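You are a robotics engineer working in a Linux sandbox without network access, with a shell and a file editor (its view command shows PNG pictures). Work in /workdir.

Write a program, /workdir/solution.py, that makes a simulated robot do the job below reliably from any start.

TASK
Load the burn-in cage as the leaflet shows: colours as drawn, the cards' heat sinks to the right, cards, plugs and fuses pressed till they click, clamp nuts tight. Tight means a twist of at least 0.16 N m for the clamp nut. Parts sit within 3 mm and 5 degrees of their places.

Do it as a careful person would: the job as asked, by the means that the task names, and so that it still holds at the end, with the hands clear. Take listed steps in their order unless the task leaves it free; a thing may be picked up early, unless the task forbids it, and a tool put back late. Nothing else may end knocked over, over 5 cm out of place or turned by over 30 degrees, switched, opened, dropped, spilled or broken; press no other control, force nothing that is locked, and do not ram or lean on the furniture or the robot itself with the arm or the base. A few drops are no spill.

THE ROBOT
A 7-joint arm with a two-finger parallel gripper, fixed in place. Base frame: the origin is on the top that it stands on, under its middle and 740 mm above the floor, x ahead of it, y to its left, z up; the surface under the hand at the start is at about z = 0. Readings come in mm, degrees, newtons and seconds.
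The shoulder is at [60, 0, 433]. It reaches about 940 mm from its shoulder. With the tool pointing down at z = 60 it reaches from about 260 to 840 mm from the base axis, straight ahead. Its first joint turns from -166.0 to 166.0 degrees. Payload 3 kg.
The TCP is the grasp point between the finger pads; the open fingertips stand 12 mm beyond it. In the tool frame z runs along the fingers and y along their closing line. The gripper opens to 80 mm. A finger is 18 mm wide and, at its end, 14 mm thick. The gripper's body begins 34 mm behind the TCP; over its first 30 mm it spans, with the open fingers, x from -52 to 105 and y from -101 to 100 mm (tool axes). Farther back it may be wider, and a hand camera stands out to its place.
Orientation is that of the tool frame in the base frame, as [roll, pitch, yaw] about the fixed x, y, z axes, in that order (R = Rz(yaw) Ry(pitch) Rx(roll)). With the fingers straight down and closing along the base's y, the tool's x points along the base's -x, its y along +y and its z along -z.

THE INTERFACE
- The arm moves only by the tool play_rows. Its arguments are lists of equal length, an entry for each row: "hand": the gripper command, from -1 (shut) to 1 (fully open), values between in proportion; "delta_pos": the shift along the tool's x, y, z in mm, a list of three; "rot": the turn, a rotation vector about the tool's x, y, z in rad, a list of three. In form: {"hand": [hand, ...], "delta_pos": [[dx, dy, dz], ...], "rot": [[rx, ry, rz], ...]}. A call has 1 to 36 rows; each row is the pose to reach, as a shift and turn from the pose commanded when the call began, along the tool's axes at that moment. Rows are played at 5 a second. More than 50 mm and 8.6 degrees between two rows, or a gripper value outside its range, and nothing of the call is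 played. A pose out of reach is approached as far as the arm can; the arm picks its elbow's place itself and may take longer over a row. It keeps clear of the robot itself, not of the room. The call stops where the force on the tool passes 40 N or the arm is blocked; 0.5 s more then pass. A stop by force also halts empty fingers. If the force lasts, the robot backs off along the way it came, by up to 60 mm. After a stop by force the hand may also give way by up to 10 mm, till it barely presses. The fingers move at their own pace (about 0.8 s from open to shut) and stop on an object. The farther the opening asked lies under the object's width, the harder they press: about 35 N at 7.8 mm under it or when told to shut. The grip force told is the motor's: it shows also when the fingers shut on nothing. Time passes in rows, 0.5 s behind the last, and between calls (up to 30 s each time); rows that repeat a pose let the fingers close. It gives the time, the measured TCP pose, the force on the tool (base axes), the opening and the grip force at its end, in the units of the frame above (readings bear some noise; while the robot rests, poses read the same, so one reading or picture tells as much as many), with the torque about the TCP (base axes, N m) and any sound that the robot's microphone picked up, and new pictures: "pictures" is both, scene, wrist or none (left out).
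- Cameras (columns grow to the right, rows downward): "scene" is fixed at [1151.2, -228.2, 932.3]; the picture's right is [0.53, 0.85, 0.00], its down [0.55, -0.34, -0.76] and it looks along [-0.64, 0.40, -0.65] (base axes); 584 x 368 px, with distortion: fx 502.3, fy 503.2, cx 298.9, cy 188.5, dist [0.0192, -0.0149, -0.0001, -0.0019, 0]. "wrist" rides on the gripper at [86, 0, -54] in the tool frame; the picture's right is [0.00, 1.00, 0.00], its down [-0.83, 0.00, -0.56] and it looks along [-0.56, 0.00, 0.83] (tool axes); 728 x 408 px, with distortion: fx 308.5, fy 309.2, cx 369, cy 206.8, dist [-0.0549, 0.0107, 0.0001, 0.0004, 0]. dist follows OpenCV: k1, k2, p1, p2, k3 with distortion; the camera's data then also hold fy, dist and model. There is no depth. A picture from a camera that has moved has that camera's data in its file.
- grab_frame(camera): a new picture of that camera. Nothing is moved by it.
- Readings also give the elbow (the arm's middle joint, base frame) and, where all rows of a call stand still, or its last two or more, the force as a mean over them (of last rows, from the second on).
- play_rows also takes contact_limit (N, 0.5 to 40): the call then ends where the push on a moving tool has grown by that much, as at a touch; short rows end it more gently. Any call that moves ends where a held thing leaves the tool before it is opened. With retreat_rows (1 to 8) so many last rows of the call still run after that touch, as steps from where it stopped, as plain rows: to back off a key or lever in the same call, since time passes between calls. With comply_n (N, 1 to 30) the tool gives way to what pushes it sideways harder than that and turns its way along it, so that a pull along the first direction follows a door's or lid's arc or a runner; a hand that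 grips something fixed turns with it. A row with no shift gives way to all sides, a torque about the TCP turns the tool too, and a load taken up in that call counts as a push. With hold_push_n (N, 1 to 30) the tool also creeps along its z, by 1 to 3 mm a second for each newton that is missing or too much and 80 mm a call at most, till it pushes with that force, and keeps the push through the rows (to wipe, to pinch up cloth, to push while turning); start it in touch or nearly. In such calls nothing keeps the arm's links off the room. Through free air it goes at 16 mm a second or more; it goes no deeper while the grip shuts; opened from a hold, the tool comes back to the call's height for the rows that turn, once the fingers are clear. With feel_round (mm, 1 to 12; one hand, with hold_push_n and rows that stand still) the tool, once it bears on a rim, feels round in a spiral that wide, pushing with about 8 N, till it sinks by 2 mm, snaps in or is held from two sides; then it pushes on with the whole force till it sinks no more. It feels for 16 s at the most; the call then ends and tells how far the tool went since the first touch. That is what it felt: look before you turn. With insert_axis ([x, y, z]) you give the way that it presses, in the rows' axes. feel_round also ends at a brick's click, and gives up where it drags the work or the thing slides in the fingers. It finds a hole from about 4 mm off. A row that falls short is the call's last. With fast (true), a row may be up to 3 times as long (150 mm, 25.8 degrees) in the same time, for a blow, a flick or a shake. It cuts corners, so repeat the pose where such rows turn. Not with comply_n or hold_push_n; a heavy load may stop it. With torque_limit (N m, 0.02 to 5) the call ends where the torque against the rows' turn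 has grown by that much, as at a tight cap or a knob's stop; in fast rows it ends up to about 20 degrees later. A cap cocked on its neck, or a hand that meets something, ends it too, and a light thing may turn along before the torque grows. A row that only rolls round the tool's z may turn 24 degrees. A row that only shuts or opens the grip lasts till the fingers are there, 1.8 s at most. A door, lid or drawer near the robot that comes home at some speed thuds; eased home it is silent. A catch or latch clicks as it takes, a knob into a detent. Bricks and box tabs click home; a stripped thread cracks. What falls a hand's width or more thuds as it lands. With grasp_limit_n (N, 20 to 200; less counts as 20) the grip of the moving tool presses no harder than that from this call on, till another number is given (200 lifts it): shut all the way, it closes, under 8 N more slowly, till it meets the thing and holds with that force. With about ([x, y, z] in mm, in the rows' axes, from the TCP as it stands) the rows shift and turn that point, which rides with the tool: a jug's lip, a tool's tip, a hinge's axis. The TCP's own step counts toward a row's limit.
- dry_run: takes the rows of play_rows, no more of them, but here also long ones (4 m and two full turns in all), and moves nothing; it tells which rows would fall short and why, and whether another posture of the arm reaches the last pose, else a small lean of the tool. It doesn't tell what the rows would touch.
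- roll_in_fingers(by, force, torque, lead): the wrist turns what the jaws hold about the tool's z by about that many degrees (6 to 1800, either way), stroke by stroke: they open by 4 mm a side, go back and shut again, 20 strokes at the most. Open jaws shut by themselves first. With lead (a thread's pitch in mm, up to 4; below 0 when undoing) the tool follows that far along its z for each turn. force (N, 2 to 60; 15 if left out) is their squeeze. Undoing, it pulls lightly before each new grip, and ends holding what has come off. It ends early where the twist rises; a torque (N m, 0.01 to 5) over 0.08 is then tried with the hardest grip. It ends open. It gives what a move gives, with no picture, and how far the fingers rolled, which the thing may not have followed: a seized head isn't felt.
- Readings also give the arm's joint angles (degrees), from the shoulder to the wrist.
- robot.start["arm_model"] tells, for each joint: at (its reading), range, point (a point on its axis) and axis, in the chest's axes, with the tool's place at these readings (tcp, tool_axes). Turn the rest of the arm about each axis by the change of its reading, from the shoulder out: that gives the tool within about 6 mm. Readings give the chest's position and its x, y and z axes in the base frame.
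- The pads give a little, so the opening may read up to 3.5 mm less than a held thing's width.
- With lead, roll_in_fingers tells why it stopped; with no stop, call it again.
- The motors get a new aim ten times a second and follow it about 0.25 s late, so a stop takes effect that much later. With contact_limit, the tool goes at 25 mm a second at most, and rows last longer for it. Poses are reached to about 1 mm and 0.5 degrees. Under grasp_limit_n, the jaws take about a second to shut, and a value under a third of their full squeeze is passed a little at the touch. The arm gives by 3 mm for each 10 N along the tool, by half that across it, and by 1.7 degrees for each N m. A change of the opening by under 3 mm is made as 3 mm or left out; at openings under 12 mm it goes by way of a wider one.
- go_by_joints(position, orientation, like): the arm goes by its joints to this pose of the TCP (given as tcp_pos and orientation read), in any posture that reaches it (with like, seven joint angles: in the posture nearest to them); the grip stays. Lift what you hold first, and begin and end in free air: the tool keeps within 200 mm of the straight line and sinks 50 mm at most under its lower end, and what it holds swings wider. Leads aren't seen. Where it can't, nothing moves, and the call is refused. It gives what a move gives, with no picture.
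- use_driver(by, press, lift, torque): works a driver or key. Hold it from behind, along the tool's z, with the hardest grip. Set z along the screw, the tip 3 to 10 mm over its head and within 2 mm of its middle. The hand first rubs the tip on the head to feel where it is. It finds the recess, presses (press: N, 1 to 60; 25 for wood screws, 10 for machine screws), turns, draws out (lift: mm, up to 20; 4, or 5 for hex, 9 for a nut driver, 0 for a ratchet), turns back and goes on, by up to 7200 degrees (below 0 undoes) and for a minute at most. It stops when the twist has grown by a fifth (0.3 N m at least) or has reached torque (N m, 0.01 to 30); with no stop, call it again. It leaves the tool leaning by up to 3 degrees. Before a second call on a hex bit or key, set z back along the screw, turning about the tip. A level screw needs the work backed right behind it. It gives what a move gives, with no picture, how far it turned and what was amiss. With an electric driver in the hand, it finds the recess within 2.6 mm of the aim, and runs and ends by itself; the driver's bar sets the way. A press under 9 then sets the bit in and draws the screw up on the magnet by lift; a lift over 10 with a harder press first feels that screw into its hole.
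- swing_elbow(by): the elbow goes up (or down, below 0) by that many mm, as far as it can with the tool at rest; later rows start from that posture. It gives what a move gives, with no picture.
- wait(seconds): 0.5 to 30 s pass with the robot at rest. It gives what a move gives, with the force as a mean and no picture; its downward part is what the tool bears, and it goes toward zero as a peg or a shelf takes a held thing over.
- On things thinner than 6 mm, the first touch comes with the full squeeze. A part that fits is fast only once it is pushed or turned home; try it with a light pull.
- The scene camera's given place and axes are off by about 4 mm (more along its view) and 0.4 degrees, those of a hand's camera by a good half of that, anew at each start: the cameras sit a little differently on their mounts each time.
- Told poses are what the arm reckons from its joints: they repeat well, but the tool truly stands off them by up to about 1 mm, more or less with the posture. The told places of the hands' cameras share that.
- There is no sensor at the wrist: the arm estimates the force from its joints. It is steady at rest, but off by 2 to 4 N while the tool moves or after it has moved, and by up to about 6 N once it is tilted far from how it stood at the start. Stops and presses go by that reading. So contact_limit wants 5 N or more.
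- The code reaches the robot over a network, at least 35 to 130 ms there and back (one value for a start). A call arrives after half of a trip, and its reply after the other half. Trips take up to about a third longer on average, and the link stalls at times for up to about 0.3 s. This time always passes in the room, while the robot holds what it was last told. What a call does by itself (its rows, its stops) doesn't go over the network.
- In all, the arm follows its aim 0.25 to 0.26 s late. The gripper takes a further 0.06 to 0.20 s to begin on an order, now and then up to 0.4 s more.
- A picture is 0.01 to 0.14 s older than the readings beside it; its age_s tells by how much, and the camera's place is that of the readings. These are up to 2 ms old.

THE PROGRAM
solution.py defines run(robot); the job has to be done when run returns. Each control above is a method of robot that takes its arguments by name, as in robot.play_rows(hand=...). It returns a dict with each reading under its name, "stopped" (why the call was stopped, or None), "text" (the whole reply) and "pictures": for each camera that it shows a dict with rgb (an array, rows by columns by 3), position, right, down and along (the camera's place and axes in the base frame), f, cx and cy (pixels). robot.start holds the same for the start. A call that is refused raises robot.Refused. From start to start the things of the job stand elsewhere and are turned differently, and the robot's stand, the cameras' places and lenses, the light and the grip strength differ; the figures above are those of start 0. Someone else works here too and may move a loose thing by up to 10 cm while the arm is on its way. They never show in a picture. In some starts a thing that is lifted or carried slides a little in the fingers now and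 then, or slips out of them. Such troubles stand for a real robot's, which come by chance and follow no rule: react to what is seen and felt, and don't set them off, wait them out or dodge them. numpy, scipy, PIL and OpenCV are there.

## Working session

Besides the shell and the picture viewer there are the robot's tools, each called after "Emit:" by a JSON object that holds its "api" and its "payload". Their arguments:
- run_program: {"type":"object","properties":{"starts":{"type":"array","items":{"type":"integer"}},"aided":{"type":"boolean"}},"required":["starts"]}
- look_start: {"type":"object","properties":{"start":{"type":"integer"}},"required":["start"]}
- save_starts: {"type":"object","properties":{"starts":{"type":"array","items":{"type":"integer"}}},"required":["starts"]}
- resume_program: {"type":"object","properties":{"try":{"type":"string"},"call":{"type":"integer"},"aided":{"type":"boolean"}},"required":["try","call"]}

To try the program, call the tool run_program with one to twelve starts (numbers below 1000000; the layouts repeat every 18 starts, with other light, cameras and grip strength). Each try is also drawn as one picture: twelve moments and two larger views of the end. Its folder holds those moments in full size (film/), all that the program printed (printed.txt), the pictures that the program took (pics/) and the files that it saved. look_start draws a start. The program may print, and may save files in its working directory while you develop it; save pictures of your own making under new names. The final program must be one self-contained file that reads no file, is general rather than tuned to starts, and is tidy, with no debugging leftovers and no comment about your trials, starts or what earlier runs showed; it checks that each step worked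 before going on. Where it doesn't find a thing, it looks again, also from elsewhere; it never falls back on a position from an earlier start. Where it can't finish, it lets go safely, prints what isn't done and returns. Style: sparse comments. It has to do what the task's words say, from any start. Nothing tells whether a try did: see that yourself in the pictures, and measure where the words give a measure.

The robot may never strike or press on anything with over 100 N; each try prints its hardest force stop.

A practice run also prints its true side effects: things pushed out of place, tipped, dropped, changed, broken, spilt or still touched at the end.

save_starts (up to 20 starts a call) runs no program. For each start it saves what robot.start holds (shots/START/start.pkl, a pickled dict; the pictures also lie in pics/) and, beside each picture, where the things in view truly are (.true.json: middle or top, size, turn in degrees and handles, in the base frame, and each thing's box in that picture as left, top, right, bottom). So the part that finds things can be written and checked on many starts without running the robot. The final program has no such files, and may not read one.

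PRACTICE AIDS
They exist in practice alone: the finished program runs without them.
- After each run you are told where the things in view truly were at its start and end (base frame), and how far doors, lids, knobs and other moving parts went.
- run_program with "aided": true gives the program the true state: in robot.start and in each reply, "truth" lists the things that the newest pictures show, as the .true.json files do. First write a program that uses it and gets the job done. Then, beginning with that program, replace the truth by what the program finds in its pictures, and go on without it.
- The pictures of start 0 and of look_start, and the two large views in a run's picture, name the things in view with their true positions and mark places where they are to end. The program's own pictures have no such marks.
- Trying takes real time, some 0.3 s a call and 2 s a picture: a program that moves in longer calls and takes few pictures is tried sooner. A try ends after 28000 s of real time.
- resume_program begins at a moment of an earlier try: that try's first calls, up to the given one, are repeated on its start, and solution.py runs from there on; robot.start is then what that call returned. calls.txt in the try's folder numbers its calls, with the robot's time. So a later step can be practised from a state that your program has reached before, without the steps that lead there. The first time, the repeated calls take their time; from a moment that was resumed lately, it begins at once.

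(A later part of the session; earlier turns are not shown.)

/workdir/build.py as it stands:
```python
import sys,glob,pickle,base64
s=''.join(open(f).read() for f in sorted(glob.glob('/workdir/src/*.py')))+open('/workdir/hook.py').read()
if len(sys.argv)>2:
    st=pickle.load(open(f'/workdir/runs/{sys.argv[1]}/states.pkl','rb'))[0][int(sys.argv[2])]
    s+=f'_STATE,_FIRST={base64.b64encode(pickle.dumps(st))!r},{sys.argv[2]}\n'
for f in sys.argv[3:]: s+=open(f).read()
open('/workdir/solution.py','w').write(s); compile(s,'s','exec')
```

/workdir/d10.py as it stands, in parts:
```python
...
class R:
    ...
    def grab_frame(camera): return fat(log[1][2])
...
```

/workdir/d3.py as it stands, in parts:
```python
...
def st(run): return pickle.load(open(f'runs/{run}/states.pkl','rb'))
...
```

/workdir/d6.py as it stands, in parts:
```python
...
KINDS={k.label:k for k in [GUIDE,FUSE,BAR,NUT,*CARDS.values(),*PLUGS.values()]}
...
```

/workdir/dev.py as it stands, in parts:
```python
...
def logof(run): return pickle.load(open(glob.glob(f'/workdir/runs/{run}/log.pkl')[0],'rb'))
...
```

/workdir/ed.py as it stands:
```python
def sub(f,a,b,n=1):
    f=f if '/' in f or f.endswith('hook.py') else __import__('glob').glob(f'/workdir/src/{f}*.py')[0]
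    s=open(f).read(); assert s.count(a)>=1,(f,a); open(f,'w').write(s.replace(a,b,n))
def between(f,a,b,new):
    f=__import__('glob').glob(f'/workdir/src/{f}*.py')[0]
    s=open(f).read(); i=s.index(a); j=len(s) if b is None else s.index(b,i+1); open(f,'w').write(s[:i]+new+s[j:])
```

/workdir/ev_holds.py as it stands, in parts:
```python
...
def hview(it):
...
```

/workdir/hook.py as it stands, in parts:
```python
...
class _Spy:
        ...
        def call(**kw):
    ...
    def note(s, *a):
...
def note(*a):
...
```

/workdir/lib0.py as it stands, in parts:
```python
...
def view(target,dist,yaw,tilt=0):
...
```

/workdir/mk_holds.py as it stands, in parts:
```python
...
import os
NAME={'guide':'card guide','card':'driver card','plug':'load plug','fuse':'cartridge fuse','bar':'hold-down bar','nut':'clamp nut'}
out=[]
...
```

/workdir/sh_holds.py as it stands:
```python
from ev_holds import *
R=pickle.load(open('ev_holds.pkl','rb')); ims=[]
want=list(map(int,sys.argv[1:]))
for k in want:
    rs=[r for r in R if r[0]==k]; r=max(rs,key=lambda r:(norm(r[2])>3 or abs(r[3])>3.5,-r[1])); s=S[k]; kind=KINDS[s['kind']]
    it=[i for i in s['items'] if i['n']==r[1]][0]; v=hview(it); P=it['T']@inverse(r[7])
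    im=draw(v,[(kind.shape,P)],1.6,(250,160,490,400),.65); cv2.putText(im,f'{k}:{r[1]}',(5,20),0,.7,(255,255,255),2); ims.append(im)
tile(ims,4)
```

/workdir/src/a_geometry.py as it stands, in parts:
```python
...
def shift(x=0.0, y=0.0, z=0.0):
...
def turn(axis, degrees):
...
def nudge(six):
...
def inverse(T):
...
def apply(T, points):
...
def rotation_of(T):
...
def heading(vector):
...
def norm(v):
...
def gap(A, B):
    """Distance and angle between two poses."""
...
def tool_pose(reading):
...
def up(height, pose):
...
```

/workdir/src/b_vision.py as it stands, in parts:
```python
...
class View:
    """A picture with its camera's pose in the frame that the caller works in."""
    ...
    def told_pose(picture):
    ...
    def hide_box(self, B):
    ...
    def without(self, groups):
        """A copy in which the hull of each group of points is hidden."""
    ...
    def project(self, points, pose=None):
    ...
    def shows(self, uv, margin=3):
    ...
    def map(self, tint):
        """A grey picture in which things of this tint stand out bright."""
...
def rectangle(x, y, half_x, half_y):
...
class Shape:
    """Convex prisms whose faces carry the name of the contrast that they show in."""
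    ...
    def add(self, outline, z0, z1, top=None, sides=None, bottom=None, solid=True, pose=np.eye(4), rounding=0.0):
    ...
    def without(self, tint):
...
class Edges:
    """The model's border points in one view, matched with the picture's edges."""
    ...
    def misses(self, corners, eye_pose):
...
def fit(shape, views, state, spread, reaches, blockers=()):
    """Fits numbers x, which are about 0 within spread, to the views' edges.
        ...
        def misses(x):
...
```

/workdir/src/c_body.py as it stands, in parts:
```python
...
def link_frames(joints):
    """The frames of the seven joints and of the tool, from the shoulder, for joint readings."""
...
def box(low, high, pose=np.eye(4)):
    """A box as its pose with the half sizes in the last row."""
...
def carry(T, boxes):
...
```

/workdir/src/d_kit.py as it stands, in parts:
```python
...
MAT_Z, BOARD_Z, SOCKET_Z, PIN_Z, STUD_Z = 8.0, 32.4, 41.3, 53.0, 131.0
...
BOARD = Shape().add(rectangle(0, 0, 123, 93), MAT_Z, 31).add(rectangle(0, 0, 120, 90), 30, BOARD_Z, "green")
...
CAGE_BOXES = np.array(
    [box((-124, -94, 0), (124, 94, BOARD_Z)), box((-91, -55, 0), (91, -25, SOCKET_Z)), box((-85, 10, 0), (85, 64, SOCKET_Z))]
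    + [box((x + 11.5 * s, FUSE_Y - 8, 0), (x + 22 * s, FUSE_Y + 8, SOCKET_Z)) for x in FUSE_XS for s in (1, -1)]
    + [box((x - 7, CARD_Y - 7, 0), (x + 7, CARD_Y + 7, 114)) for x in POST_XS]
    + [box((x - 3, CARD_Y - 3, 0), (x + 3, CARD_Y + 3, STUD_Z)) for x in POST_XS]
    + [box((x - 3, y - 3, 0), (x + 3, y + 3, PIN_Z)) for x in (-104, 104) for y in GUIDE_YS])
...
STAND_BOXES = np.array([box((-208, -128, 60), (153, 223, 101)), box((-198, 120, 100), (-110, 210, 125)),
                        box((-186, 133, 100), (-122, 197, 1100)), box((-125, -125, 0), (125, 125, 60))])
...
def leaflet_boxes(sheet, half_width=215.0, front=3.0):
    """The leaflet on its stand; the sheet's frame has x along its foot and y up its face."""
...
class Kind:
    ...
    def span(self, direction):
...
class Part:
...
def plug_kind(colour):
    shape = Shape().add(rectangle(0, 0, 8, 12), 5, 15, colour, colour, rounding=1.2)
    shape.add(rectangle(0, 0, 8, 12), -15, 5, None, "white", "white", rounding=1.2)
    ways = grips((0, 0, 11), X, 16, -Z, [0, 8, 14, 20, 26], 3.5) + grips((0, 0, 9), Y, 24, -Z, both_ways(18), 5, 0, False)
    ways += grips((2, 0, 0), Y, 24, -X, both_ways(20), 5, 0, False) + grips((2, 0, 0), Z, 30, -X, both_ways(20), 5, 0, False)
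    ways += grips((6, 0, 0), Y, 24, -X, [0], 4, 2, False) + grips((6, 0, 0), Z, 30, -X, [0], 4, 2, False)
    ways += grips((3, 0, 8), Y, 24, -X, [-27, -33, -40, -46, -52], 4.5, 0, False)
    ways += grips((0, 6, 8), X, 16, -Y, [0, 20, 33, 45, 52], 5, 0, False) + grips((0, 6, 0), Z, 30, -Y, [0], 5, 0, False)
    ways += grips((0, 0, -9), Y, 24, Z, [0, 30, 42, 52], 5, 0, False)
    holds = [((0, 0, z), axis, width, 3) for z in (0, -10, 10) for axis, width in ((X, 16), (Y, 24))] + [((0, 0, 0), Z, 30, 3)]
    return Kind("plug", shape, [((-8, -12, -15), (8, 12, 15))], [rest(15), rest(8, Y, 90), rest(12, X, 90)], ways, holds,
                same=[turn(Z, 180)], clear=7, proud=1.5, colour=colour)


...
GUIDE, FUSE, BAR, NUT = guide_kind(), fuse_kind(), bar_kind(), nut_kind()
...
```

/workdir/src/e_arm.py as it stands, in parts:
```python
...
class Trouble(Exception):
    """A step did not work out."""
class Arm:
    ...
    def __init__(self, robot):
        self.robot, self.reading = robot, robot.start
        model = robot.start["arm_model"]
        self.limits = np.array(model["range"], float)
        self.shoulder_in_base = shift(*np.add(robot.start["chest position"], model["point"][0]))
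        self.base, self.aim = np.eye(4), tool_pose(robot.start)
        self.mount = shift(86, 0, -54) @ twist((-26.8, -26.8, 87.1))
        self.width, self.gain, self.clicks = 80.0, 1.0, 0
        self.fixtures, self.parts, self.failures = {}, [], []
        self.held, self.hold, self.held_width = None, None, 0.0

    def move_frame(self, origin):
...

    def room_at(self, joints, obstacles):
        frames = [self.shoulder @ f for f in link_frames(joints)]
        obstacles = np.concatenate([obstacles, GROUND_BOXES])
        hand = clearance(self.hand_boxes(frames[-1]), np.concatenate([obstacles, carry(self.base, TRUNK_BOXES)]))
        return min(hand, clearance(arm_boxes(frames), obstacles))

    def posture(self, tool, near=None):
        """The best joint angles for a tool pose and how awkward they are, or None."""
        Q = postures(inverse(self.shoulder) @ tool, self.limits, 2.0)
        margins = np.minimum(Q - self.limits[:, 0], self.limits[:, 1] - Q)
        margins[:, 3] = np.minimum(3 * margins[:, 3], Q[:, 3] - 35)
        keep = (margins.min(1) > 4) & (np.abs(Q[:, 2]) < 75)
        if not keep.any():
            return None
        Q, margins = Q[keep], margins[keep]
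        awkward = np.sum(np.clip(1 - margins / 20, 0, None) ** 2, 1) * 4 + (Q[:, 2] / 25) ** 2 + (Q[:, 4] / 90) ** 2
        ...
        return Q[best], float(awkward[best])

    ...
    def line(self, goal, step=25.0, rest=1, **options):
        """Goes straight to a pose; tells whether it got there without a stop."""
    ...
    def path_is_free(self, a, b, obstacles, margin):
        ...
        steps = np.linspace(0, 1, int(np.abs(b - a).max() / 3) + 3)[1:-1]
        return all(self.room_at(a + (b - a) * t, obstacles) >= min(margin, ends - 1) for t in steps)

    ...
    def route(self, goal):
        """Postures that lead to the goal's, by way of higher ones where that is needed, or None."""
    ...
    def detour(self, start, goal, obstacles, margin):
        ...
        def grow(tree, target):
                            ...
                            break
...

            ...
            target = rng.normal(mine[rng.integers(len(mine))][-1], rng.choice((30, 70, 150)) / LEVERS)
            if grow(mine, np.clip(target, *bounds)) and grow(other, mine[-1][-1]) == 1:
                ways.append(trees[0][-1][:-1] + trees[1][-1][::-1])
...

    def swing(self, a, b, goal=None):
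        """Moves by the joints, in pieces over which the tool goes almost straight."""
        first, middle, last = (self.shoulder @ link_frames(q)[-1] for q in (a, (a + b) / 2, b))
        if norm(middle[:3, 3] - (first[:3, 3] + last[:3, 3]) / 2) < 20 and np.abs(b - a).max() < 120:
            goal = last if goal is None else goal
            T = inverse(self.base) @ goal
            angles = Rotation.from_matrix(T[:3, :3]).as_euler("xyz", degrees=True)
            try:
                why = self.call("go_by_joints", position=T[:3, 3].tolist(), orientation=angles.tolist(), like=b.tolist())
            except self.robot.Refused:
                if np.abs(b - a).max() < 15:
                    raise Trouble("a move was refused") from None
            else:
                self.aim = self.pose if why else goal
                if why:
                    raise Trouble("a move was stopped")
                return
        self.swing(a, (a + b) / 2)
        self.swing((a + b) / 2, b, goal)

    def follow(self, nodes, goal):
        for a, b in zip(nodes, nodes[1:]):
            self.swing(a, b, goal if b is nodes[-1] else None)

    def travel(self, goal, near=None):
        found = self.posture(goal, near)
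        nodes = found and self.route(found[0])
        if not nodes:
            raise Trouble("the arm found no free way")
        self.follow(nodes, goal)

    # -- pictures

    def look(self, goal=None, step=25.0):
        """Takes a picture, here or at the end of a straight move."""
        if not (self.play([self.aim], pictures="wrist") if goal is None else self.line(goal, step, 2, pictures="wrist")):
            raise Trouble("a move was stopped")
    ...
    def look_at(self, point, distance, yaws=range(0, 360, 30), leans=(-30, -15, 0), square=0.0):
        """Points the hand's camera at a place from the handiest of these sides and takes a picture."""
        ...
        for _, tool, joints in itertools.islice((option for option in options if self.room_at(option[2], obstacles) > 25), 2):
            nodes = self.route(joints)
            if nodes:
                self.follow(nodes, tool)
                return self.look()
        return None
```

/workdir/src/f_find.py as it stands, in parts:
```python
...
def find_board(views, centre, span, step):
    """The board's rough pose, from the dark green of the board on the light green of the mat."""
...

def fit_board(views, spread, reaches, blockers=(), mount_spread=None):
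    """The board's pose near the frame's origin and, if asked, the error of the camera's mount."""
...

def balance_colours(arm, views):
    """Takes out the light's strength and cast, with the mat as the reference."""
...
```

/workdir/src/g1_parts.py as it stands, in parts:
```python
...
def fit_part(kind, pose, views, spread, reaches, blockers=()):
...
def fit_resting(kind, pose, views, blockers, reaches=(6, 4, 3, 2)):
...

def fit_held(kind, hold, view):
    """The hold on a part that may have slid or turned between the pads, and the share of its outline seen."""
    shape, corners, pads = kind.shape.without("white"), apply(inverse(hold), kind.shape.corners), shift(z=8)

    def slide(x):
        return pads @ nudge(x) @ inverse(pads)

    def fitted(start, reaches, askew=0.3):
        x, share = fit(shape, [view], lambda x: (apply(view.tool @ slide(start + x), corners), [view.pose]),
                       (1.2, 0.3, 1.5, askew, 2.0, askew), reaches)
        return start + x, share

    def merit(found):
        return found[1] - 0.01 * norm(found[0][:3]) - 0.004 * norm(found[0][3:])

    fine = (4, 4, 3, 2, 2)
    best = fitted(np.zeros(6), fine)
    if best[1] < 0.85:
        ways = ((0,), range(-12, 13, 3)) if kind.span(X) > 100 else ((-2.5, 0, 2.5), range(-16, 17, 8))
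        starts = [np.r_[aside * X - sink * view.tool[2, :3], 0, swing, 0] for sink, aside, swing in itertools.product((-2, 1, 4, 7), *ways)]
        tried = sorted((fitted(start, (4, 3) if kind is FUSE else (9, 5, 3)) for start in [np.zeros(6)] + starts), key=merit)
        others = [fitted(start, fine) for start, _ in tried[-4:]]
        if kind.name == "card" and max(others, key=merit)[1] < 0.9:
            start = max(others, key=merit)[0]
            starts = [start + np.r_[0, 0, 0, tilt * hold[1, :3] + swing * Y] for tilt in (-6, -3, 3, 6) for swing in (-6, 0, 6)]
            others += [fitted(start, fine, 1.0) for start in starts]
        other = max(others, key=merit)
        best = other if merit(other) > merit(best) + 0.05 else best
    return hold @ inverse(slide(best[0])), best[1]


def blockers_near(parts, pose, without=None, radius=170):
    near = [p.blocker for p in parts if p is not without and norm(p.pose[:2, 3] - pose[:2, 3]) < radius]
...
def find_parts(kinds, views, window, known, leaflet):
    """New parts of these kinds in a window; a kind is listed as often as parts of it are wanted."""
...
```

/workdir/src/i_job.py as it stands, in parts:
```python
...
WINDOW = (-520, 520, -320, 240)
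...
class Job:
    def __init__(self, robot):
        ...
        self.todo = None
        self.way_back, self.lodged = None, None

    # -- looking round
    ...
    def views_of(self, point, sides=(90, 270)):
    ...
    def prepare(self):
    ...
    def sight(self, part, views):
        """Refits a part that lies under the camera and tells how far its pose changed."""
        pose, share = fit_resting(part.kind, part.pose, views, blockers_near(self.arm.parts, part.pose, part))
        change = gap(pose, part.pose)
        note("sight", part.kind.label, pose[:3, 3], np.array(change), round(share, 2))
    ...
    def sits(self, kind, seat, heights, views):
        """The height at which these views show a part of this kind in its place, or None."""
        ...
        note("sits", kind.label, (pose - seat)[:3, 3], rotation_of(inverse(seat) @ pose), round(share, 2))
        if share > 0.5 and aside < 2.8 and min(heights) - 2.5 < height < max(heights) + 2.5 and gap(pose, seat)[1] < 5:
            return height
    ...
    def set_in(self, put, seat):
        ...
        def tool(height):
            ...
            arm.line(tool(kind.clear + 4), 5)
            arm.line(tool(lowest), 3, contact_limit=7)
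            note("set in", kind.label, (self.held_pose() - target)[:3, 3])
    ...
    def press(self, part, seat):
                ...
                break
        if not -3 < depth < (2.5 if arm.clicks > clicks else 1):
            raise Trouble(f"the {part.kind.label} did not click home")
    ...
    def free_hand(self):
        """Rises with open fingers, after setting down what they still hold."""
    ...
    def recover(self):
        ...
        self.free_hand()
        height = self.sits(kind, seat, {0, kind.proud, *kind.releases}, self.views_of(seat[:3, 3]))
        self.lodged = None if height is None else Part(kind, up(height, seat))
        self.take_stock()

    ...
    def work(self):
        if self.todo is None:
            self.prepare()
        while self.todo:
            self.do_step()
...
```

```bash
cd /workdir && cat > e5.py <<'E'
from ed import *
between('g1','def fit_held','def blockers_near','''def fit_held(kind, hold, view):
    """The hold on a part that may have slid or turned between the pads, and the share of its outline seen."""
    shape, corners, pads = kind.shape.without("white"), apply(inverse(hold), kind.shape.corners), shift(z=8)

    def slide(x):
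        return pads @ nudge(x) @ inverse(pads)

    def fitted(start, reaches=(4, 4, 3, 2, 2), spread=(1.2, 0.3, 1.5, 0.3, 2.0, 0.3)):
        x, share = fit(shape, [view], lambda x: (apply(view.tool @ slide(start + x), corners), [view.pose]), spread, reaches)
        return start + x, share

    def merit(found):
        return found[1] - 0.012 * norm(found[0][:3]) - 0.005 * norm(found[0][3:])

    best = fitted(np.zeros(6), spread=(0.3, 0.3, 0.25, 0.1, 0.3, 0.1))
    if best[1] < 0.88:
        ways = ((0,), range(-12, 13, 3)) if kind.span(X) > 100 else ((-2.5, 0, 2.5), range(-16, 17, 8))
        starts = [np.r_[aside * X - sink * view.tool[2, :3], 0, swing, 0] for sink, aside, swing in itertools.product((-2, 1, 4, 7), *ways)]
        tried = sorted((fitted(start, (4, 3) if kind is FUSE else (9, 5, 3)) for start in starts), key=merit)
        slid = max([fitted(np.zeros(6))] + [fitted(start) for start, _ in tried[-4:]], key=merit)
        if kind.name == "card" and slid[1] < 0.9:
            starts = [slid[0] + np.r_[0, 0, 0, tilt * hold[1, :3] + swing * Y] for tilt in (-6, -3, 3, 6) for swing in (-6, 0, 6)]
            slid = max([slid] + [fitted(start, spread=(1.2, 0.3, 1.5, 1, 2, 1)) for start in starts], key=merit)
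        if merit(slid) > merit(best) + 0.08:
            best = slid
    return hold @ inverse(slide(best[0])), best[1]


''')
E
python3 e5.py && time python3 ev_holds.py
```

```text
guide 64 err [0.81 1.13] tilt [0.15 0.29] share [0.56 0.59 0.68] cpu 0.8 moved 8 bad 0
card 186 err [1.63 2.33] tilt [0.65 1.41] share [0.64 0.8  0.9 ] cpu 0.7 moved 26 bad 3
    109 014_start72 162 [-1.1  3.3 -1.2] -5.0 0.85 prior err 8.9
    148 014_start86 548 [-1.4 -3.8 -2.1] 0.8 0.71 prior err 1.9
    179 015_start90 142 [-2.   2.3 -1.3] -2.9 0.91 prior err 9.9
plug 166 err [1.01 2.  ] tilt [1.56 4.66] share [0.68 0.76 1.  ] cpu 0.3 moved 4 bad 37
    16 010_start38 288 [-0.2 -0.5 -0.1] 4.5 1.0 prior err 0.4
    22 010_start38 384 [-0.3 -0.4  0.1] 4.8 1.0 prior err 0.3
    43 010_start39 362 [ 3.  -1.6  0. ] -0.5 0.73 prior err 0.3
    46 010_start39 408 [  6.2 -10.3  -2. ] 2.2 0.97 prior err 9.6
    47 010_start39 429 [-1.8 -0.7  2.7] -0.4 1.0 prior err 3.1
    48 010_start39 473 [0.3 0.2 0.7] 3.9 1.0 prior err 0.9
    50 010_start39 542 [-0.3 -2.6  1.7] -0.5 1.0 prior err 0.3
    64 010_start45 247 [-0.2 -0.4  0.4] 4.4 1.0 prior err 0.6
    90 010_start50 261 [-0.1  1.8 -0. ] -4.6 1.0 prior err 0.8
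    159 015_start101 259 [ 0.9 -0.5  0.4] -4.0 1.0 prior err 3.6
    160 015_start101 279 [-0.1  2.6 -1.3] 6.5 0.76 prior err 1.3
    161 015_start101 307 [-0.4 -0.9  0.3] 5.8 1.0 prior err 0.4
fuse 16 err [0.85 1.28] tilt [0. 0.] share [0.71 0.76 0.88] cpu 0.42 moved 0 bad 0
bar 12 err [1.05 1.86] tilt [0.58 1.7 ] share [0.8  0.83 0.89] cpu 0.5 moved 0 bad 0
real	2m19.083s
user	4m23.354s
sys	0m1.539s
```

```bash
cd /workdir && cat > d19.py <<'E'
from ev_holds import *
name=sys.argv[1]
def build(p):
    if name=='plug':
        hx,hy,top,low,r=p
        s=Shape().add(rectangle(0,0,hx,hy),low,top,'c','c',rounding=r); s.add(rectangle(0,0,hx,hy),-15,low)
    else:
        hx,hy,top,low,r=p
        s=Shape().add(rectangle(0,0,hx,hy),low,top,'c','c',rounding=r); s.add(rectangle(0, 0, 0.8, 40), -30, 30)
    return s
p0=np.array([8,12,15,5,1.2] if name=='plug' else [6,20,40,24,1.5],float)
A=np.zeros((5,5)); B=np.zeros(5); cnt=0; per=collections.defaultdict(list)
for k,s in enumerate(S):
    if not s['kind'].endswith(name): continue
    kind=KINDS[s['kind']]; it=s['items'][0]; P=it['T']@inverse(s['hold'])
    if not it['truth'] or norm(P[:3,3]-it['truth'][0])>2: continue
    v=hview(it); sh=build(p0); sh.tints=[kind.colour if t else t for t in sh.tints]
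    m=Edges(sh,apply(P,sh.corners),v,v.pose,4)
    if m.count<20: continue
    r=m.misses(apply(P,sh.corners),v.pose); J=[]
    for e in np.eye(5)[:4]: J.append((m.misses(apply(P,build(p0+.01*e).corners),v.pose)-r)/.01)
    ins=m.inset; m.inset=ins*(1+.01/p0[4]); J.append((m.misses(apply(P,sh.corners),v.pose)-r)/.01); m.inset=ins
    N=np.array([(m.misses(apply(it['T']@nudge(.01*e)@inverse(s['hold']),sh.corners),v.pose)-r)/.01 for e in np.eye(6)]).T*np.array([.6,.4,.5,.2,.6,.3])
    J=np.array(J).T; C=np.linalg.inv(N@N.T+np.eye(len(r))*1.5)
    A+=J.T@C@J; B+=J.T@C@r; cnt+=1
    for i,j,x in zip(m.i,m.j,r): per[tuple(np.round(s['hold'][:3,1]).astype(int).clip(-1,1)**2),tuple(np.sign(sh.corners[[i,j]].mean(0)-sh.corners[:8].mean(0)).astype(int)*np.array([1,1,1]))].append(x)
x=-np.linalg.solve(A+np.eye(5)*.5,B); print(cnt,p0+x,np.sqrt(np.diag(np.linalg.inv(A+np.eye(5)*.5))))
for k in sorted(per):
    if len(per[k])>100: print([int(a) for a in k[0]],[int(a) for a in k[1]],len(per[k]),np.round(np.percentile(per[k],(15,50,85)),1))
E
python3 d19.py plug; python3 d19.py card
```

```text
89 [ 7.69 11.91 15.    4.9   0.18] [0.02 0.04 0.08 0.08 0.11]
[0, 1, 0] [-1, 0, 1] 318 [-0.9 -0.4  0.4]
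[0, 1, 0] [1, 0, -1] 623 [-1.3 -0.2  2.6]
[0, 1, 0] [1, 0, 1] 400 [-1.2 -0.4  0.2]
[1, 0, 0] [0, -1, 1] 305 [-2.1 -1.  -0.3]
[1, 0, 0] [0, 1, -1] 370 [-2.1 -1.4 -0.6]
71 [ 5.94 19.95 40.1  23.96  1.51] [0.02 0.04 0.1  0.1  0.12]
[0, 1, 0] [-1, 0, -1] 690 [-1.  -0.2  0.3]
[0, 1, 0] [-1, 0, 1] 507 [-1.  -0.1  0.8]
[0, 1, 0] [1, 0, -1] 430 [-0.3  0.2  1. ]
[0, 1, 0] [1, 0, 1] 640 [-0.6  0.1  0.9]
[1, 0, 0] [0, -1, 1] 151 [-0.8 -0.   0.8]
[1, 0, 0] [0, 1, -1] 139 [-0.6  0.1  0.8]
```

```bash
cd /workdir && python3 - <<'E'
from ed import *
sub('d','''5, 15, colour, colour, rounding=1.2)''','''5, 15, colour, colour, rounding=0.3)''')
sub('d','''"white", "white", rounding=1.2)''','''"white", "white", rounding=0.3)''')
E
python3 ev_holds.py plug; python3 sh_holds.py 43 46 47 50 160 165 109 148
```

```text
plug 166 err [0.7  1.42] tilt [0.23 1.4 ] share [0.7  0.75 1.  ] cpu 0.16 moved 4 bad 13
    46 010_start39 408 [ 5.  -8.2 -1.4] -3.4 1.0 prior err 9.6
    90 010_start50 261 [-0.1  1.9 -1.7] -5.2 1.0 prior err 0.8
    95 010_start50 349 [ 0.2  1.1 -1.1] -4.0 1.0 prior err 0.9
    159 015_start101 259 [ 0.2 -0.1  0.2] -3.7 1.0 prior err 3.6
    164 015_start101 399 [-0.7 -2.  -1.7] -5.3 1.0 prior err 0.9
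    169 015_start101 517 [-3.2  0.  -1.8] -7.9 1.0 prior err 1.4
    188 015_start90 404 [-0.5  0.9 -0.9] -3.8 1.0 prior err 1.0
    191 015_start90 462 [-0.5 -0.  -1.8] -4.2 1.0 prior err 0.6
    194 015_start90 507 [-1.  -0.6 -1.7] -4.1 1.0 prior err 0.6
    195 015_start90 524 [-0.2 -2.6  1.8] 1.0 1.0 prior err 1.6
    217 015_start91 438 [-1.5  0.1 -2. ] -4.1 1.0 prior err 1.1
    236 015_start92 476 [ 0.3  1.  -1.1] -4.8 1.0 prior err 1.0Traceback (most recent call last):
  File "/workdir/sh_holds.py", line 5, in <module>
    rs=[r for r in R if r[0]==k]; r=max(rs,key=lambda r:(norm(r[2])>3 or abs(r[3])>3.5,-r[1])); s=S[k]; kind=KINDS[s['kind']]
                                    ~~~^^^^^^^^^^^^^^^^^^^^^^^^^^^^^^^^^^^^^^^^^^^^^^^^^^^^^^^
ValueError: max() iterable argument is empty
```

View /workdir/v/a.png

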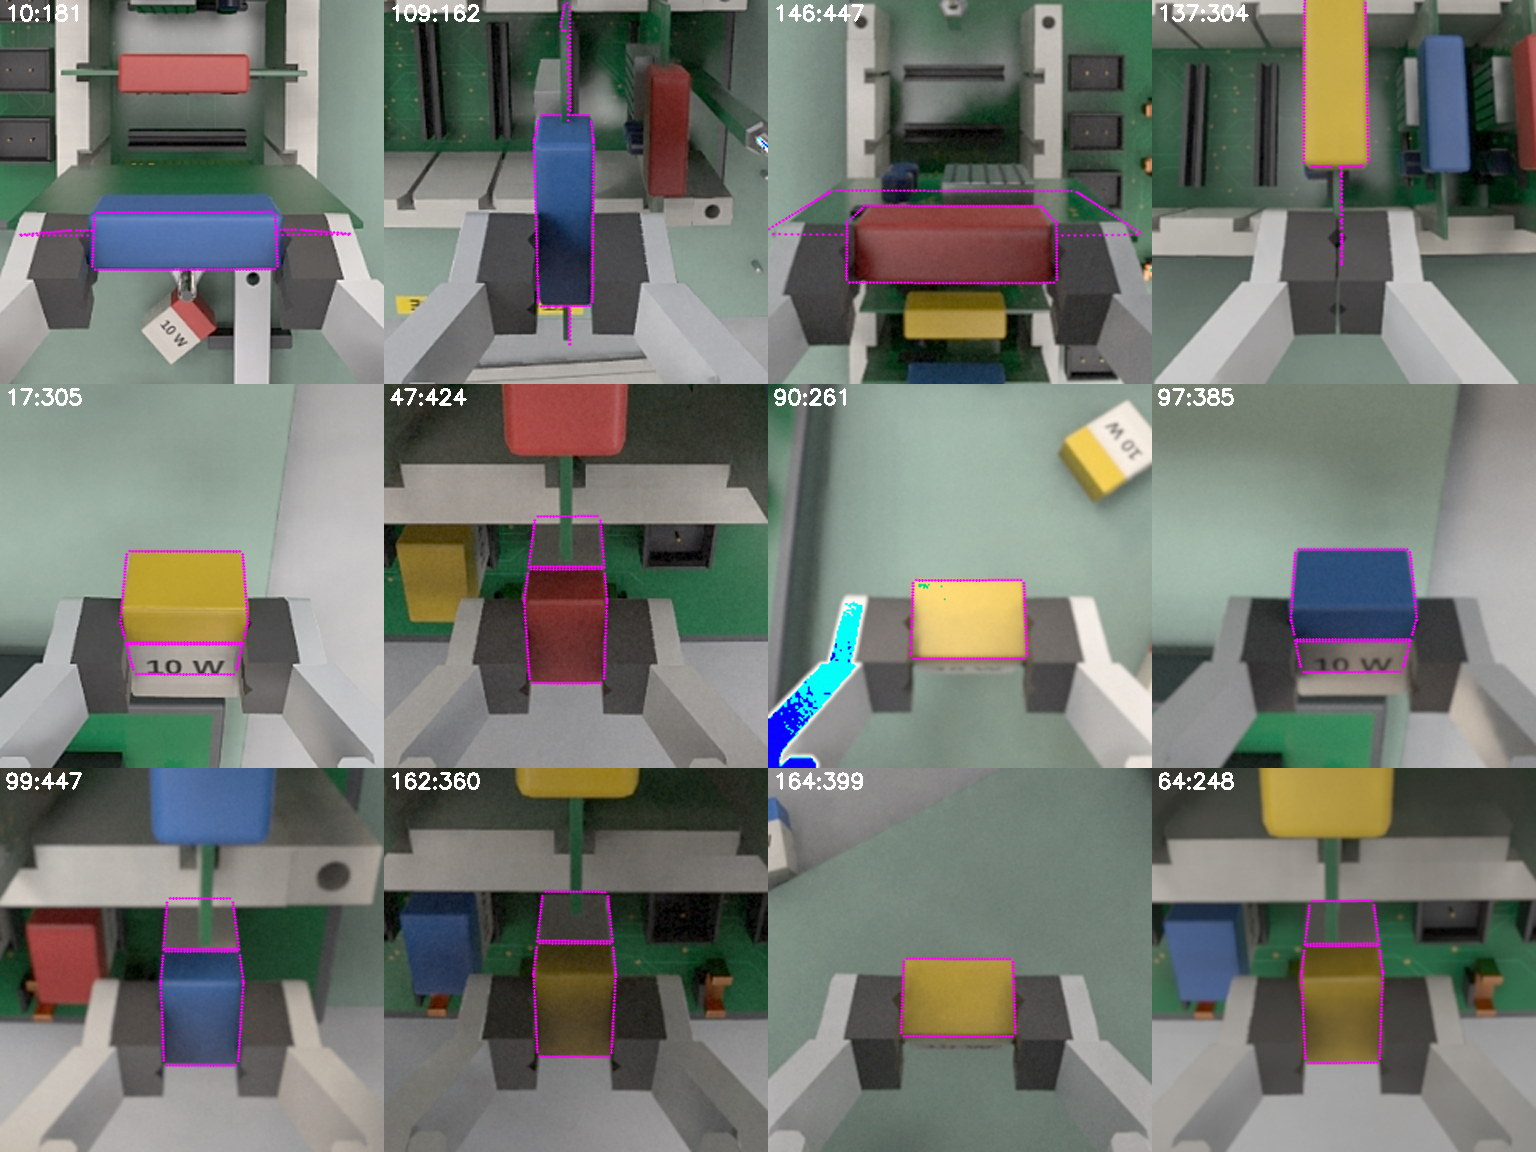

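```bash
cd /workdir && cat > ev_board.py <<'E'
from d6 import *
import os, multiprocessing as mp
cv2.setNumThreads(1)
def one(run):
    log=logof(run); b=st(run)[1]; ks=sorted(b)
    if ks[0]>3: return None
    last=b[ks[-1]][1]; pics=[fat(log[b[k][0]][2]) for k in ks[:2]]
    if 'scene' not in pics[0]['pictures']: return None
    p=pics[0]['pictures']['scene']; scene=View(p,View.told_pose(p))
    score,o=find_board([scene],200*X,1000,6.0); base=inverse(o); out=[round(score,2)]
    def err(base):
        E=base@inverse(last['base']); return [round(norm(E[:2,3])),round(heading(E[:,0]))]
    out+=err(base)
    T=base@tool_pose(pics[1]); v=View(pics[1]['pictures']['wrist'],T@MOUNT0,T,80); scene.pose=base@scene.pose
    for vs in ([v],[v,scene]):
        s,o=find_board(vs,(0,0),500,4.0); w=copy.copy(v); w.pose=inverse(o)@v.pose
        o2,_,share=fit_board([w],(10, 10, 3, 0.01, 0.01, 3), (12, 9, 6, 4, 3, 2))
        out+=['|',round(s,2),*err(inverse(o)@base),round(share,2),*err(inverse(o@o2)@base)]
    return run,out
if __name__=='__main__':
    runs=[r for r in sorted(os.listdir('runs')) if r[:3]>='009' and os.path.exists(f'runs/{r}/states.pkl')]
    with mp.Pool(2) as p:
        for r in p.imap(one,runs):
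            if r: print(r[0],*r[1])
E
time python3 ev_board.py
```

```text
009_start18 0.67 12 0 | 0.53 6 0 0.97 3 0 | 0.59 4 0 0.97 3 0
009_start19 1.17 16 1 | 0.86 5 1 0.9 5 1 | 0.97 12 1 0.5 2 1
009_start20 1.37 0 0 | 0.64 0 0 1.0 2 0 | 1.06 6 0 1.0 2 0
009_start27 1.22 7 0 | 1.22 3 0 0.9 1 0 | 1.23 3 0 0.9 1 0
009_start29 1.23 9 0 | 0.93 7 0 0.99 3 0 | 1.06 7 0 0.99 3 0
009_start32 1.2 3 0 | 0.45 1 0 0.98 1 0 | 0.86 3 0 0.98 1 0
010_start36 1.18 6 0 | 0.63 5 0 0.99 4 0 | 0.88 6 0 0.99 4 0
010_start38 1.39 1 0 | 0.77 3 0 0.99 3 0 | 1.12 1 0 0.99 3 0
010_start39 1.24 18 0 | 0.85 4 0 0.93 3 0 | 1.05 14 0 0.94 3 0
010_start45 1.34 3 0 | 0.6 6 0 0.99 3 0 | 1.05 3 0 0.99 3 0multiprocessing.pool.RemoteTraceback: 
"""
Traceback (most recent call last):
  File "/workdir/ev_board.py", line 14, in one
    T=base@tool_pose(pics[1]); v=View(pics[1]['pictures']['wrist'],T@MOUNT0,T,80); scene.pose=base@scene.pose
                     ~~~~^^^
IndexError: list index out of range
"""

The above exception was the direct cause of the following exception:

Traceback (most recent call last):
  File "/workdir/ev_board.py", line 23, in <module>
    for r in p.imap(one,runs):
             ~~~~~~^^^^^^^^^^
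IndexError: list index out of range

real	0m36.146s
user	1m9.128s
sys	0m0.537s
```

```bash
cd /workdir && sed -i 's/    if ks\[0\]>3: return None/    if len(ks)<3 or ks[0]>3 or run[:3] in ("009",): return None/' ev_board.py && time python3 ev_board.py | awk '{s=""; for(i=1;i<=NF;i++) s=s" "$i; print s}' | grep -v "^ 01[23]"
```

```text
 010_start36 1.18 6 0 | 0.63 5 0 0.99 4 0 | 0.88 6 0 0.99 4 0
 010_start38 1.39 1 0 | 0.77 3 0 0.99 3 0 | 1.12 1 0 0.99 3 0
 010_start39 1.24 18 0 | 0.85 4 0 0.93 3 0 | 1.05 14 0 0.94 3 0
 010_start45 1.34 3 0 | 0.6 6 0 0.99 3 0 | 1.05 3 0 0.99 3 0
 010_start50 1.23 13 0 | 0.45 10 0 0.99 3 0 | 0.76 9 0 0.99 3 0
 011_start54 1.09 8 0 | 0.86 6 0 0.94 2 0 | 0.99 7 0 0.94 2 0
 011_start56 1.18 17 0 | 0.62 5 0 0.99 4 0 | 0.9 12 0 0.99 4 0
 011_start57 1.25 9 0 | 0.94 1 0 0.96 1 0 | 1.13 5 0 0.96 1 0
 011_start63 1.04 12 0 | 0.73 1 0 0.91 2 0 | 0.86 5 0 0.91 2 0
 011_start65 0.61 17 0 | 0.88 6 0 0.99 4 0 | 0.78 4 0 0.99 4 0
 011_start68 1.29 6 0 | 0.5 4 0 0.99 2 0 | 0.92 3 0 0.99 2 0
 014_start72 1.3 11 0 | 0.98 12 0 0.89 4 0 | 1.18 11 0 0.89 4 0
 014_start73 1.18 5 0 | 0.65 8 0 0.94 5 0 | 0.96 8 0 0.94 5 0
 014_start74 1.4 7 0 | 0.91 4 0 0.94 1 0 | 1.21 4 0 0.94 1 0
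 014_start81 0.96 6 0 | 0.6 2 0 1.0 3 0 | 0.76 3 0 1.0 3 0
 014_start83 1.17 3 0 | 0.85 3 0 0.96 2 0 | 1.03 4 0 0.96 2 0
 014_start86 1.17 8 0 | 0.74 5 0 0.92 3 0 | 1.01 4 0 0.92 3 0
 015_start101 1.37 16 0 | 0.86 8 0 1.0 0 0 | 1.1 12 0 1.0 0 0
 015_start104 1.09 106 0 | 0.43 34 0 0.35 33 0 | 0.73 102 0 0.99 96 0
 015_start90 1.24 4 0 | 0.79 1 0 0.98 3 0 | 1.03 1 0 0.98 3 0
 015_start91 1.22 9 0 | 0.91 5 0 0.98 4 0 | 1.09 5 0 0.98 4 0
 015_start92 1.37 9 0 | 0.65 3 0 1.0 3 0 | 1.07 7 0 1.0 3 0
 015_start99 1.12 10 0 | 0.52 8 0 0.96 4 0 | 0.81 8 0 0.96 4 0
real	2m8.586s
user	3m58.039s
sys	0m2.013s
```

```bash
cd /workdir && cat > e5.py <<'E'
from ed import *
between('f','def fit_board','def balance_colours','''def fit_board(views, spread, reaches, blockers=(), start=np.eye(4)):
    """The board's pose, the error of the camera's mount if spread has six numbers for that too, and the share seen."""
    def poses(x):
        return start @ nudge(x), nudge(x[6:]) if len(x) > 6 else np.eye(4)

    def state(x):
        origin, error = poses(x)
        return apply(origin, BOARD.corners), [v.pose @ error for v in views]

    x, share = fit(BOARD, views, state, spread, reaches, blockers)
    return *poses(x), share


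def locate_kit(arm):
    """Moves the working frame onto the board and calibrates the hand's camera on it."""
    def reframe(origin, views):
        origin = shift(*origin[:2, 3]) @ turn(Z, heading(origin[:, 0]))
        arm.move_frame(origin)
        for view in views:
            view.pose = inverse(origin) @ view.pose
            view.tool = None if view.tool is None else inverse(origin) @ view.tool

    arm.fixtures, arm.gain, views = {"unknown": np.array([box((-2000, -2000, -100), (2000, 2000, 240))])}, 1.0, []
    for bearing in (None, 0, 45, -45, 90, -90):
        if bearing is not None:
            view = arm.look_at(apply(arm.base @ turn(Z, bearing), 480 * X), 470, leans=(-15, 0))
            views += [view] if view else []
        picture = arm.robot.grab_frame(camera="scene")["pictures"]["scene"]
        scene = View(picture, arm.base @ View.told_pose(picture))
        score, origin = find_board(views + [scene], apply(arm.base, 200 * X), 1000, 6.0)
        if score < 0.4:
            continue
        reframe(origin, views + [scene])
        view = arm.look_at(BOARD_Z * Z, 380, leans=(-15, 0, -30))
        if view:
            views.append(view)
            starts = [find_board(some, (0, 0), 500, 4.0)[1] for some in ([view], views + [scene])]
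            fits = [fit_board([view], (10, 10, 3, 0.01, 0.01, 3), (12, 12, 9, 6, 4, 3, 2), start=start) for start in starts]
            origin, _, share = max(fits, key=lambda found: found[2])
            if share > 0.68:
                break
    else:
        raise Trouble("the cage's board was not found")
    views = views[-1:]
    reframe(origin, views)
    arm.fixtures = {"cage": CAGE_BOXES, "unknown": np.array([box((-520, -260, 0), (520, 240, 120))]),
                    "leaflet": leaflet_boxes(shift(0, 200) @ turn(X, 60), 310, 15)}
    first = heading(-views[0].tool[:, 0])
    for offset, distance, leans in ((90, 250, (-30, -15)), (180, 290, (0, -15)), (270, 250, (-30, -15)), (0, 270, (10, 0))):
        view = arm.look_at(BOARD_Z * Z, distance, first + offset + np.array([0, -25, 25]), leans)
        views += [view] if view else []
    origin, error, share = fit_board(views, (5, 5, 0.01, 0.01, 0.01, 2, 4, 4, 4, 1, 1, 1), (12, 9, 7, 5, 4, 3, 2, 2))
    note("calibrated", round(share, 2), len(views), error[:3, 3], rotation_of(error))
    if share < 0.6 or len(views) < 3:
        raise Trouble("the hand's camera could not be calibrated")
    arm.mount = arm.mount @ error
    for view in views:
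        view.pose = view.pose @ error
    reframe(origin, views)
    balance_colours(arm, views)
    return views


''')
# refusals
sub('e','''self.fixtures, self.parts, self.failures = {}, [], []''','''self.fixtures, self.parts, self.failures, self.refused = {}, [], [], []''')
sub('e','''    def room_at(self, joints, obstacles):
''','''    def was_refused(self, joints):
        """Whether postures are like one that the robot would not take; the first and last joint hardly matter there."""
        near = np.zeros(np.shape(joints)[:-1], bool)
        for refused in self.refused:
            near |= np.all(np.abs(joints - refused) < (30, 15, 20, 4, 25, 15, 30), -1)
        return near

    def room_at(self, joints, obstacles):
''')
sub('e','''(np.abs(Q[:, 2]) < 75)
''','''(np.abs(Q[:, 2]) < 75) & ~self.was_refused(Q)
''')
between('e','    def swing(self','    # -- pictures','''    def swing(self, a, b, goal=None):
        """Moves by the joints, in pieces over which the tool goes almost straight; tells whether the robot agreed."""
        first, middle, last = (self.shoulder @ link_frames(q)[-1] for q in (a, (a + b) / 2, b))
        if norm(middle[:3, 3] - (first[:3, 3] + last[:3, 3]) / 2) < 20 and np.abs(b - a).max() < 120:
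            aim = last if goal is None else goal
            T = inverse(self.base) @ aim
            angles = Rotation.from_matrix(T[:3, :3]).as_euler("xyz", degrees=True)
            try:
                why = self.call("go_by_joints", position=T[:3, 3].tolist(), orientation=angles.tolist(), like=b.tolist())
            except self.robot.Refused:
                if np.abs(b - a).max() < 15:
                    self.refused.append(b)
                    return False
            else:
                self.aim = self.pose if why else aim
                if why:
                    raise Trouble("a move was stopped")
                return True
        return self.swing(a, (a + b) / 2) and self.swing((a + b) / 2, b, goal)

    def go(self, goal, near=None):
        """Goes to a pose by a free way; tells whether there was one."""
        for _ in range(4):
            found = self.posture(goal, near)
            nodes = found and self.route(found[0])
            if not nodes:
                break
            if all(self.swing(a, b, goal if b is nodes[-1] else None) for a, b in zip(nodes, nodes[1:])):
                return True
        return False

    def travel(self, goal, near):
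        if not self.go(goal, near):
            raise Trouble("the arm found no free way")

''')
sub('e','''            nodes = self.route(joints)
            if nodes:
                self.follow(nodes, tool)
                return self.look()''','''            if self.go(tool, joints):
                return self.look()''')
sub('e','''        return all(self.room_at(a + (b - a) * t, obstacles) >= min(margin, ends - 1) for t in steps)''',
'''        way = a + np.outer(steps, b - a)
        return not self.was_refused(way[len(way) // 3:]).any() and all(self.room_at(q, obstacles) >= min(margin, ends - 1) for q in way)''')
sub('e','''            if grow(mine, np.clip(target, *bounds)) and''','''            if not self.was_refused(target) and grow(mine, np.clip(target, *bounds)) and''')
# sight
sub('i','''        pose, share = fit_resting(part.kind, part.pose, views, blockers_near(self.arm.parts, part.pose, part))
''','''        blockers = blockers_near(self.arm.parts, part.pose, part)
        pose, share = fit_resting(part.kind, part.pose, views, blockers)
        if share < 0.7:
            farther = fit_resting(part.kind, part.pose, views, blockers, (20, 14, 10, 6, 4, 3, 2))
            pose, share = farther if farther[1] > share + 0.2 else (pose, share)
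''')
sub('i','''            arm.line(tool(lowest), 3, contact_limit=7)''','''            arm.line(tool(lowest), 2, contact_limit=7)''')
sub('i','''        if self.todo is None:
            self.prepare()
''','''        for attempts_left in (2, 1, 0) if self.todo is None else ():
            try:
                self.prepare()
                break
            except Trouble:
                if not attempts_left:
                    raise
                self.free_hand()
''')
E
python3 e5.py && python3 build.py && python3 lint.py | grep -v "^unused [a-z0-9_]* in"
```

```text
unused globals ['PIN_Z', 'plug_kind', 'card_kind']
unused attrs []
```

```bash
cd /workdir && cat > ev_sits.py <<'E'
from d17 import *
import os, multiprocessing as mp
cv2.setNumThreads(1)
def share_of(kind,seat,heights,views,seated):
    blockers=[p.blocker for p in seated]
    fits=[fit_part(kind, up(h, seat), views, (1, 1, 1, 1.5, 1.5, 1.5), (5, 3, 2, 2), blockers) for h in heights]
    pose,share=max(fits,key=lambda f:f[1]); aside,height=norm((pose-seat)[:2,3]),(pose-seat)[2,3]
    return share if aside<2.8 and min(heights)-2.5<height<max(heights)+2.5 and gap(pose,seat)[1]<5 else 0
def one(run):
    cps,b=st(run); log=logof(run); out=[]; prev=None
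    def views(ns):
        o=[]
        for n in ns:
            i,a=b[n]; r=fat(log[i][2]); T=a['base']@tool_pose(r); o.append(View(r['pictures']['wrist'],T@a['mount'],T,r['opening'],a['gain']))
        return o
    for n,c in sorted(cps.items()):
        todo=[(KINDS[k],s) for k,s in c['todo']]; seated=[Part(KINDS[p['kind']],p['pose']) for p in c['arm']['parts'] if p['seated']]
        if prev and len(todo)<len(prev) and n in b:
            kind,seat=[t for t in prev if not any(np.allclose(t[1],u[1]) for u in todo)][0]; v=views([n])
            out.append((kind.name,1,share_of(kind,seat,[0],v,[p for p in seated if not np.allclose(p.pose,seat)]),run,n))
            for kind,seat in todo[:2]+todo[-3:]*(len(todo)<6):
                if v[0].shows(v[0].project(apply(seat,kind.shape.corners))).mean()>.6:
                    out.append((kind.name,0,share_of(kind,seat,{0,kind.proud,*kind.releases},v,seated),run,n))
        prev=todo
    return out
if __name__=='__main__':
    runs=[r for r in sorted(os.listdir('runs')) if r[:3]>='015' and os.path.exists(f'runs/{r}/states.pkl')]
    with mp.Pool(2) as p: R=[x for r in p.map(one,runs,1) for x in r]
    for name in 'guide card plug fuse bar nut'.split():
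        print(name,'in',np.round(sorted(r[2] for r in R if r[0]==name and r[1])[:5],2),'empty',np.round(sorted(r[2] for r in R if r[0]==name and not r[1])[::-1][:6],2),sum(r[0]==name and not r[1] for r in R))
E
time python3 ev_sits.py
```

```text
guide in [0.88 0.88 0.89 0.9  0.9 ] empty [0.07 0.   0.   0.   0.  ] 5
card in [0.75 0.83 0.83 0.84 0.85] empty [0. 0. 0. 0. 0. 0.] 59
plug in [0.93 0.93 0.93 0.93 0.93] empty [0.21 0.19 0.18 0.16 0.16 0.16] 51
fuse in [0.83 0.85 0.86 0.86 0.89] empty [0.52 0.49 0.44 0.43 0.4  0.39] 12
bar in [0.91 0.98 0.98] empty [] 0
nut in [0.75 0.9  0.93] empty [0.11 0.11 0.1  0.   0.   0.  ] 10
real	0m6.132s
user	0m8.825s
sys	0m0.489s
```

```bash
cd /workdir && python3 - <<'E'
from ed import *
sub('i','if share > 0.5 and aside < 2.8','if share > 0.6 and aside < 2.8')
sub('i','''        self.way_back, self.lodged = None, None
''','''        self.way_back, self.lodged, self.felt_empty = None, None, False
''')
sub('i','''        if not -3 < depth < (2.5 if''','''        self.felt_empty = depth < -3
        if not -3 < depth < (2.5 if''')
sub('i','''        height = self.sits(kind, seat, {0, kind.proud, *kind.releases}, self.views_of(seat[:3, 3]))
        self.lodged = None if height is None else Part(kind, up(height, seat))
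''','''        height = self.sits(kind, seat, {0, kind.proud, *kind.releases}, self.views_of(seat[:3, 3]))
        self.lodged, self.felt_empty = None if height is None or self.felt_empty else Part(kind, up(height, seat)), False
''')
E
cat > ev_find.py <<'E'
from d17 import *
import os, multiprocessing as mp
cv2.setNumThreads(1)
NAME={'guide':'card guide','card':'driver card','plug':'load plug','fuse':'cartridge fuse','bar':'hold-down bar','nut':'clamp nut'}
def first_views(run):
    cps,b=st(run); log=logof(run); n0=min(cps); a=cps[n0]['arm']; V=[]; truth=[]
    ks=[k for k in sorted(b) if k<=n0]
    for k in ks:
        r=fat(log[b[k][0]][2])
        for t in r.get('truth',[]):
            if not any(norm(np.subtract(t['centre'],u['centre']))<3 for u in truth): truth.append(t)
        if 'wrist' in r['pictures'] and 'cage' in b[k][1]['fixtures']:
            T=a['base']@tool_pose(r); v=View(r['pictures']['wrist'],T@a['mount'],T,r['opening'],a['gain']); v.hide_box(carry(a['base'],STAND_BOXES)[0]); V.append(v)
    return V,a,truth,[KINDS[k] for k,_ in cps[n0]['todo']]
def one(run):
    V,a,truth,kinds=first_views(run); t0=time.process_time()
    parts=find_parts(kinds,V,WINDOW,[],a['fixtures']['leaflet']); out=[]
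    for p in parts:
        ts=[t for t in truth if NAME[p.kind.name] in t['name'] and (p.kind.colour or '') in t['name']]
        e=min([apply(a['base'],t['centre'])-p.pose[:3,3] for t in ts],key=norm,default=np.ones(3)*99)
        out.append((p.kind.name,p.score,e,p.askew,p.pose[:3,3]))
    return run,out,time.process_time()-t0
if __name__=='__main__':
    runs=[r for r in sorted(os.listdir('runs')) if r[:3] in sys.argv[1].split(',') and os.path.exists(f'runs/{r}/states.pkl') and st(r)[0] and min(st(r)[0])<80]
    R=[]
    with mp.Pool(2) as p:
        for run,out,t in p.imap(one,runs):
            R+=out; print(run,len(out),round(t),*[f'{n}{P.round()}{s:.2f}e{e.round()}{"A"*k}'.replace(' ','').replace('.]',']') for n,s,e,k,P in out if norm(e)>3 or (k and n!='fuse' and n!='plug')])
    for name in NAME: print(name,np.percentile([r[1] for r in R if r[0]==name],(0,5,50)),np.percentile([norm(r[2]) for r in R if r[0]==name],(50,90)))
E
time python3 ev_find.py 011,014,015
```

```text
014_start72 19 20 fuse[375.-24.13]0.70e[-14.-107.-8] nut[270.172.15]0.82e[99.99.99] nut[146.174.15]0.73e[99.99.99]
014_start74 19 21 fuse[409.-28.9]0.62e[1.-57.-4]A nut[280.111.15]0.82e[99.99.99] nut[209.167.15]0.81e[99.99.99]
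014_start81 19 21 fuse[316.-5.13]0.65e[60.-98.-0] nut[270.140.15]0.90e[99.99.99] nut[179.127.15]0.89e[99.99.99]
014_start83 19 22 fuse[353.15.13]0.61e[65.-58.-8] nut[172.127.15]0.80e[99.99.99] nut[282.112.15]0.80e[99.99.99]
014_start86 19 20 fuse[319.20.13]0.71e[-17.-69.-0] nut[271.156.15]0.86e[99.99.99] nut[193.176.15]0.79e[99.99.99]
015_start101 19 21 fuse[353.13.13]0.68e[64.-58.-8] nut[173.126.15]0.91e[99.99.99] nut[283.111.15]0.85e[99.99.99]
015_start90 19 23 guide[-256.154.27]0.52e[-3.-4.6]A fuse[375.-21.13]0.60e[-12.-108.-8] nut[143.176.15]0.76e[99.99.99] nut[267.173.15]0.75e[99.99.99]
015_start91 19 25 fuse[413.-60.5]0.71e[-40.-41.8] nut[166.121.15]0.88e[99.99.99] nut[260.198.10]0.58e[99.99.99]A
015_start92 19 20 fuse[408.-29.9]0.68e[2.-56.-4]A nut[209.167.15]0.88e[99.99.99] nut[279.111.15]0.88e[99.99.99]
015_start99 19 20 fuse[316.-4.13]0.73e[61.-97.-0] nut[178.127.15]0.82e[99.99.99] nut[270.140.15]0.78e[99.99.99]
guide [0.52 0.53 0.63] [0.57 1.44]
card [0.47 0.5  0.61] [1.39 2.09]
plug [0.59 0.61 0.72] [0.55 1.03]
fuse [0.55 0.58 0.66] [ 28.81 109.14]
bar [0.81 0.82 0.88] [0.55 1.04]
nut [0.58 0.72 0.82] [171.47 171.47]
real	1m56.199s
user	3m36.291s
sys	0m4.214s
```

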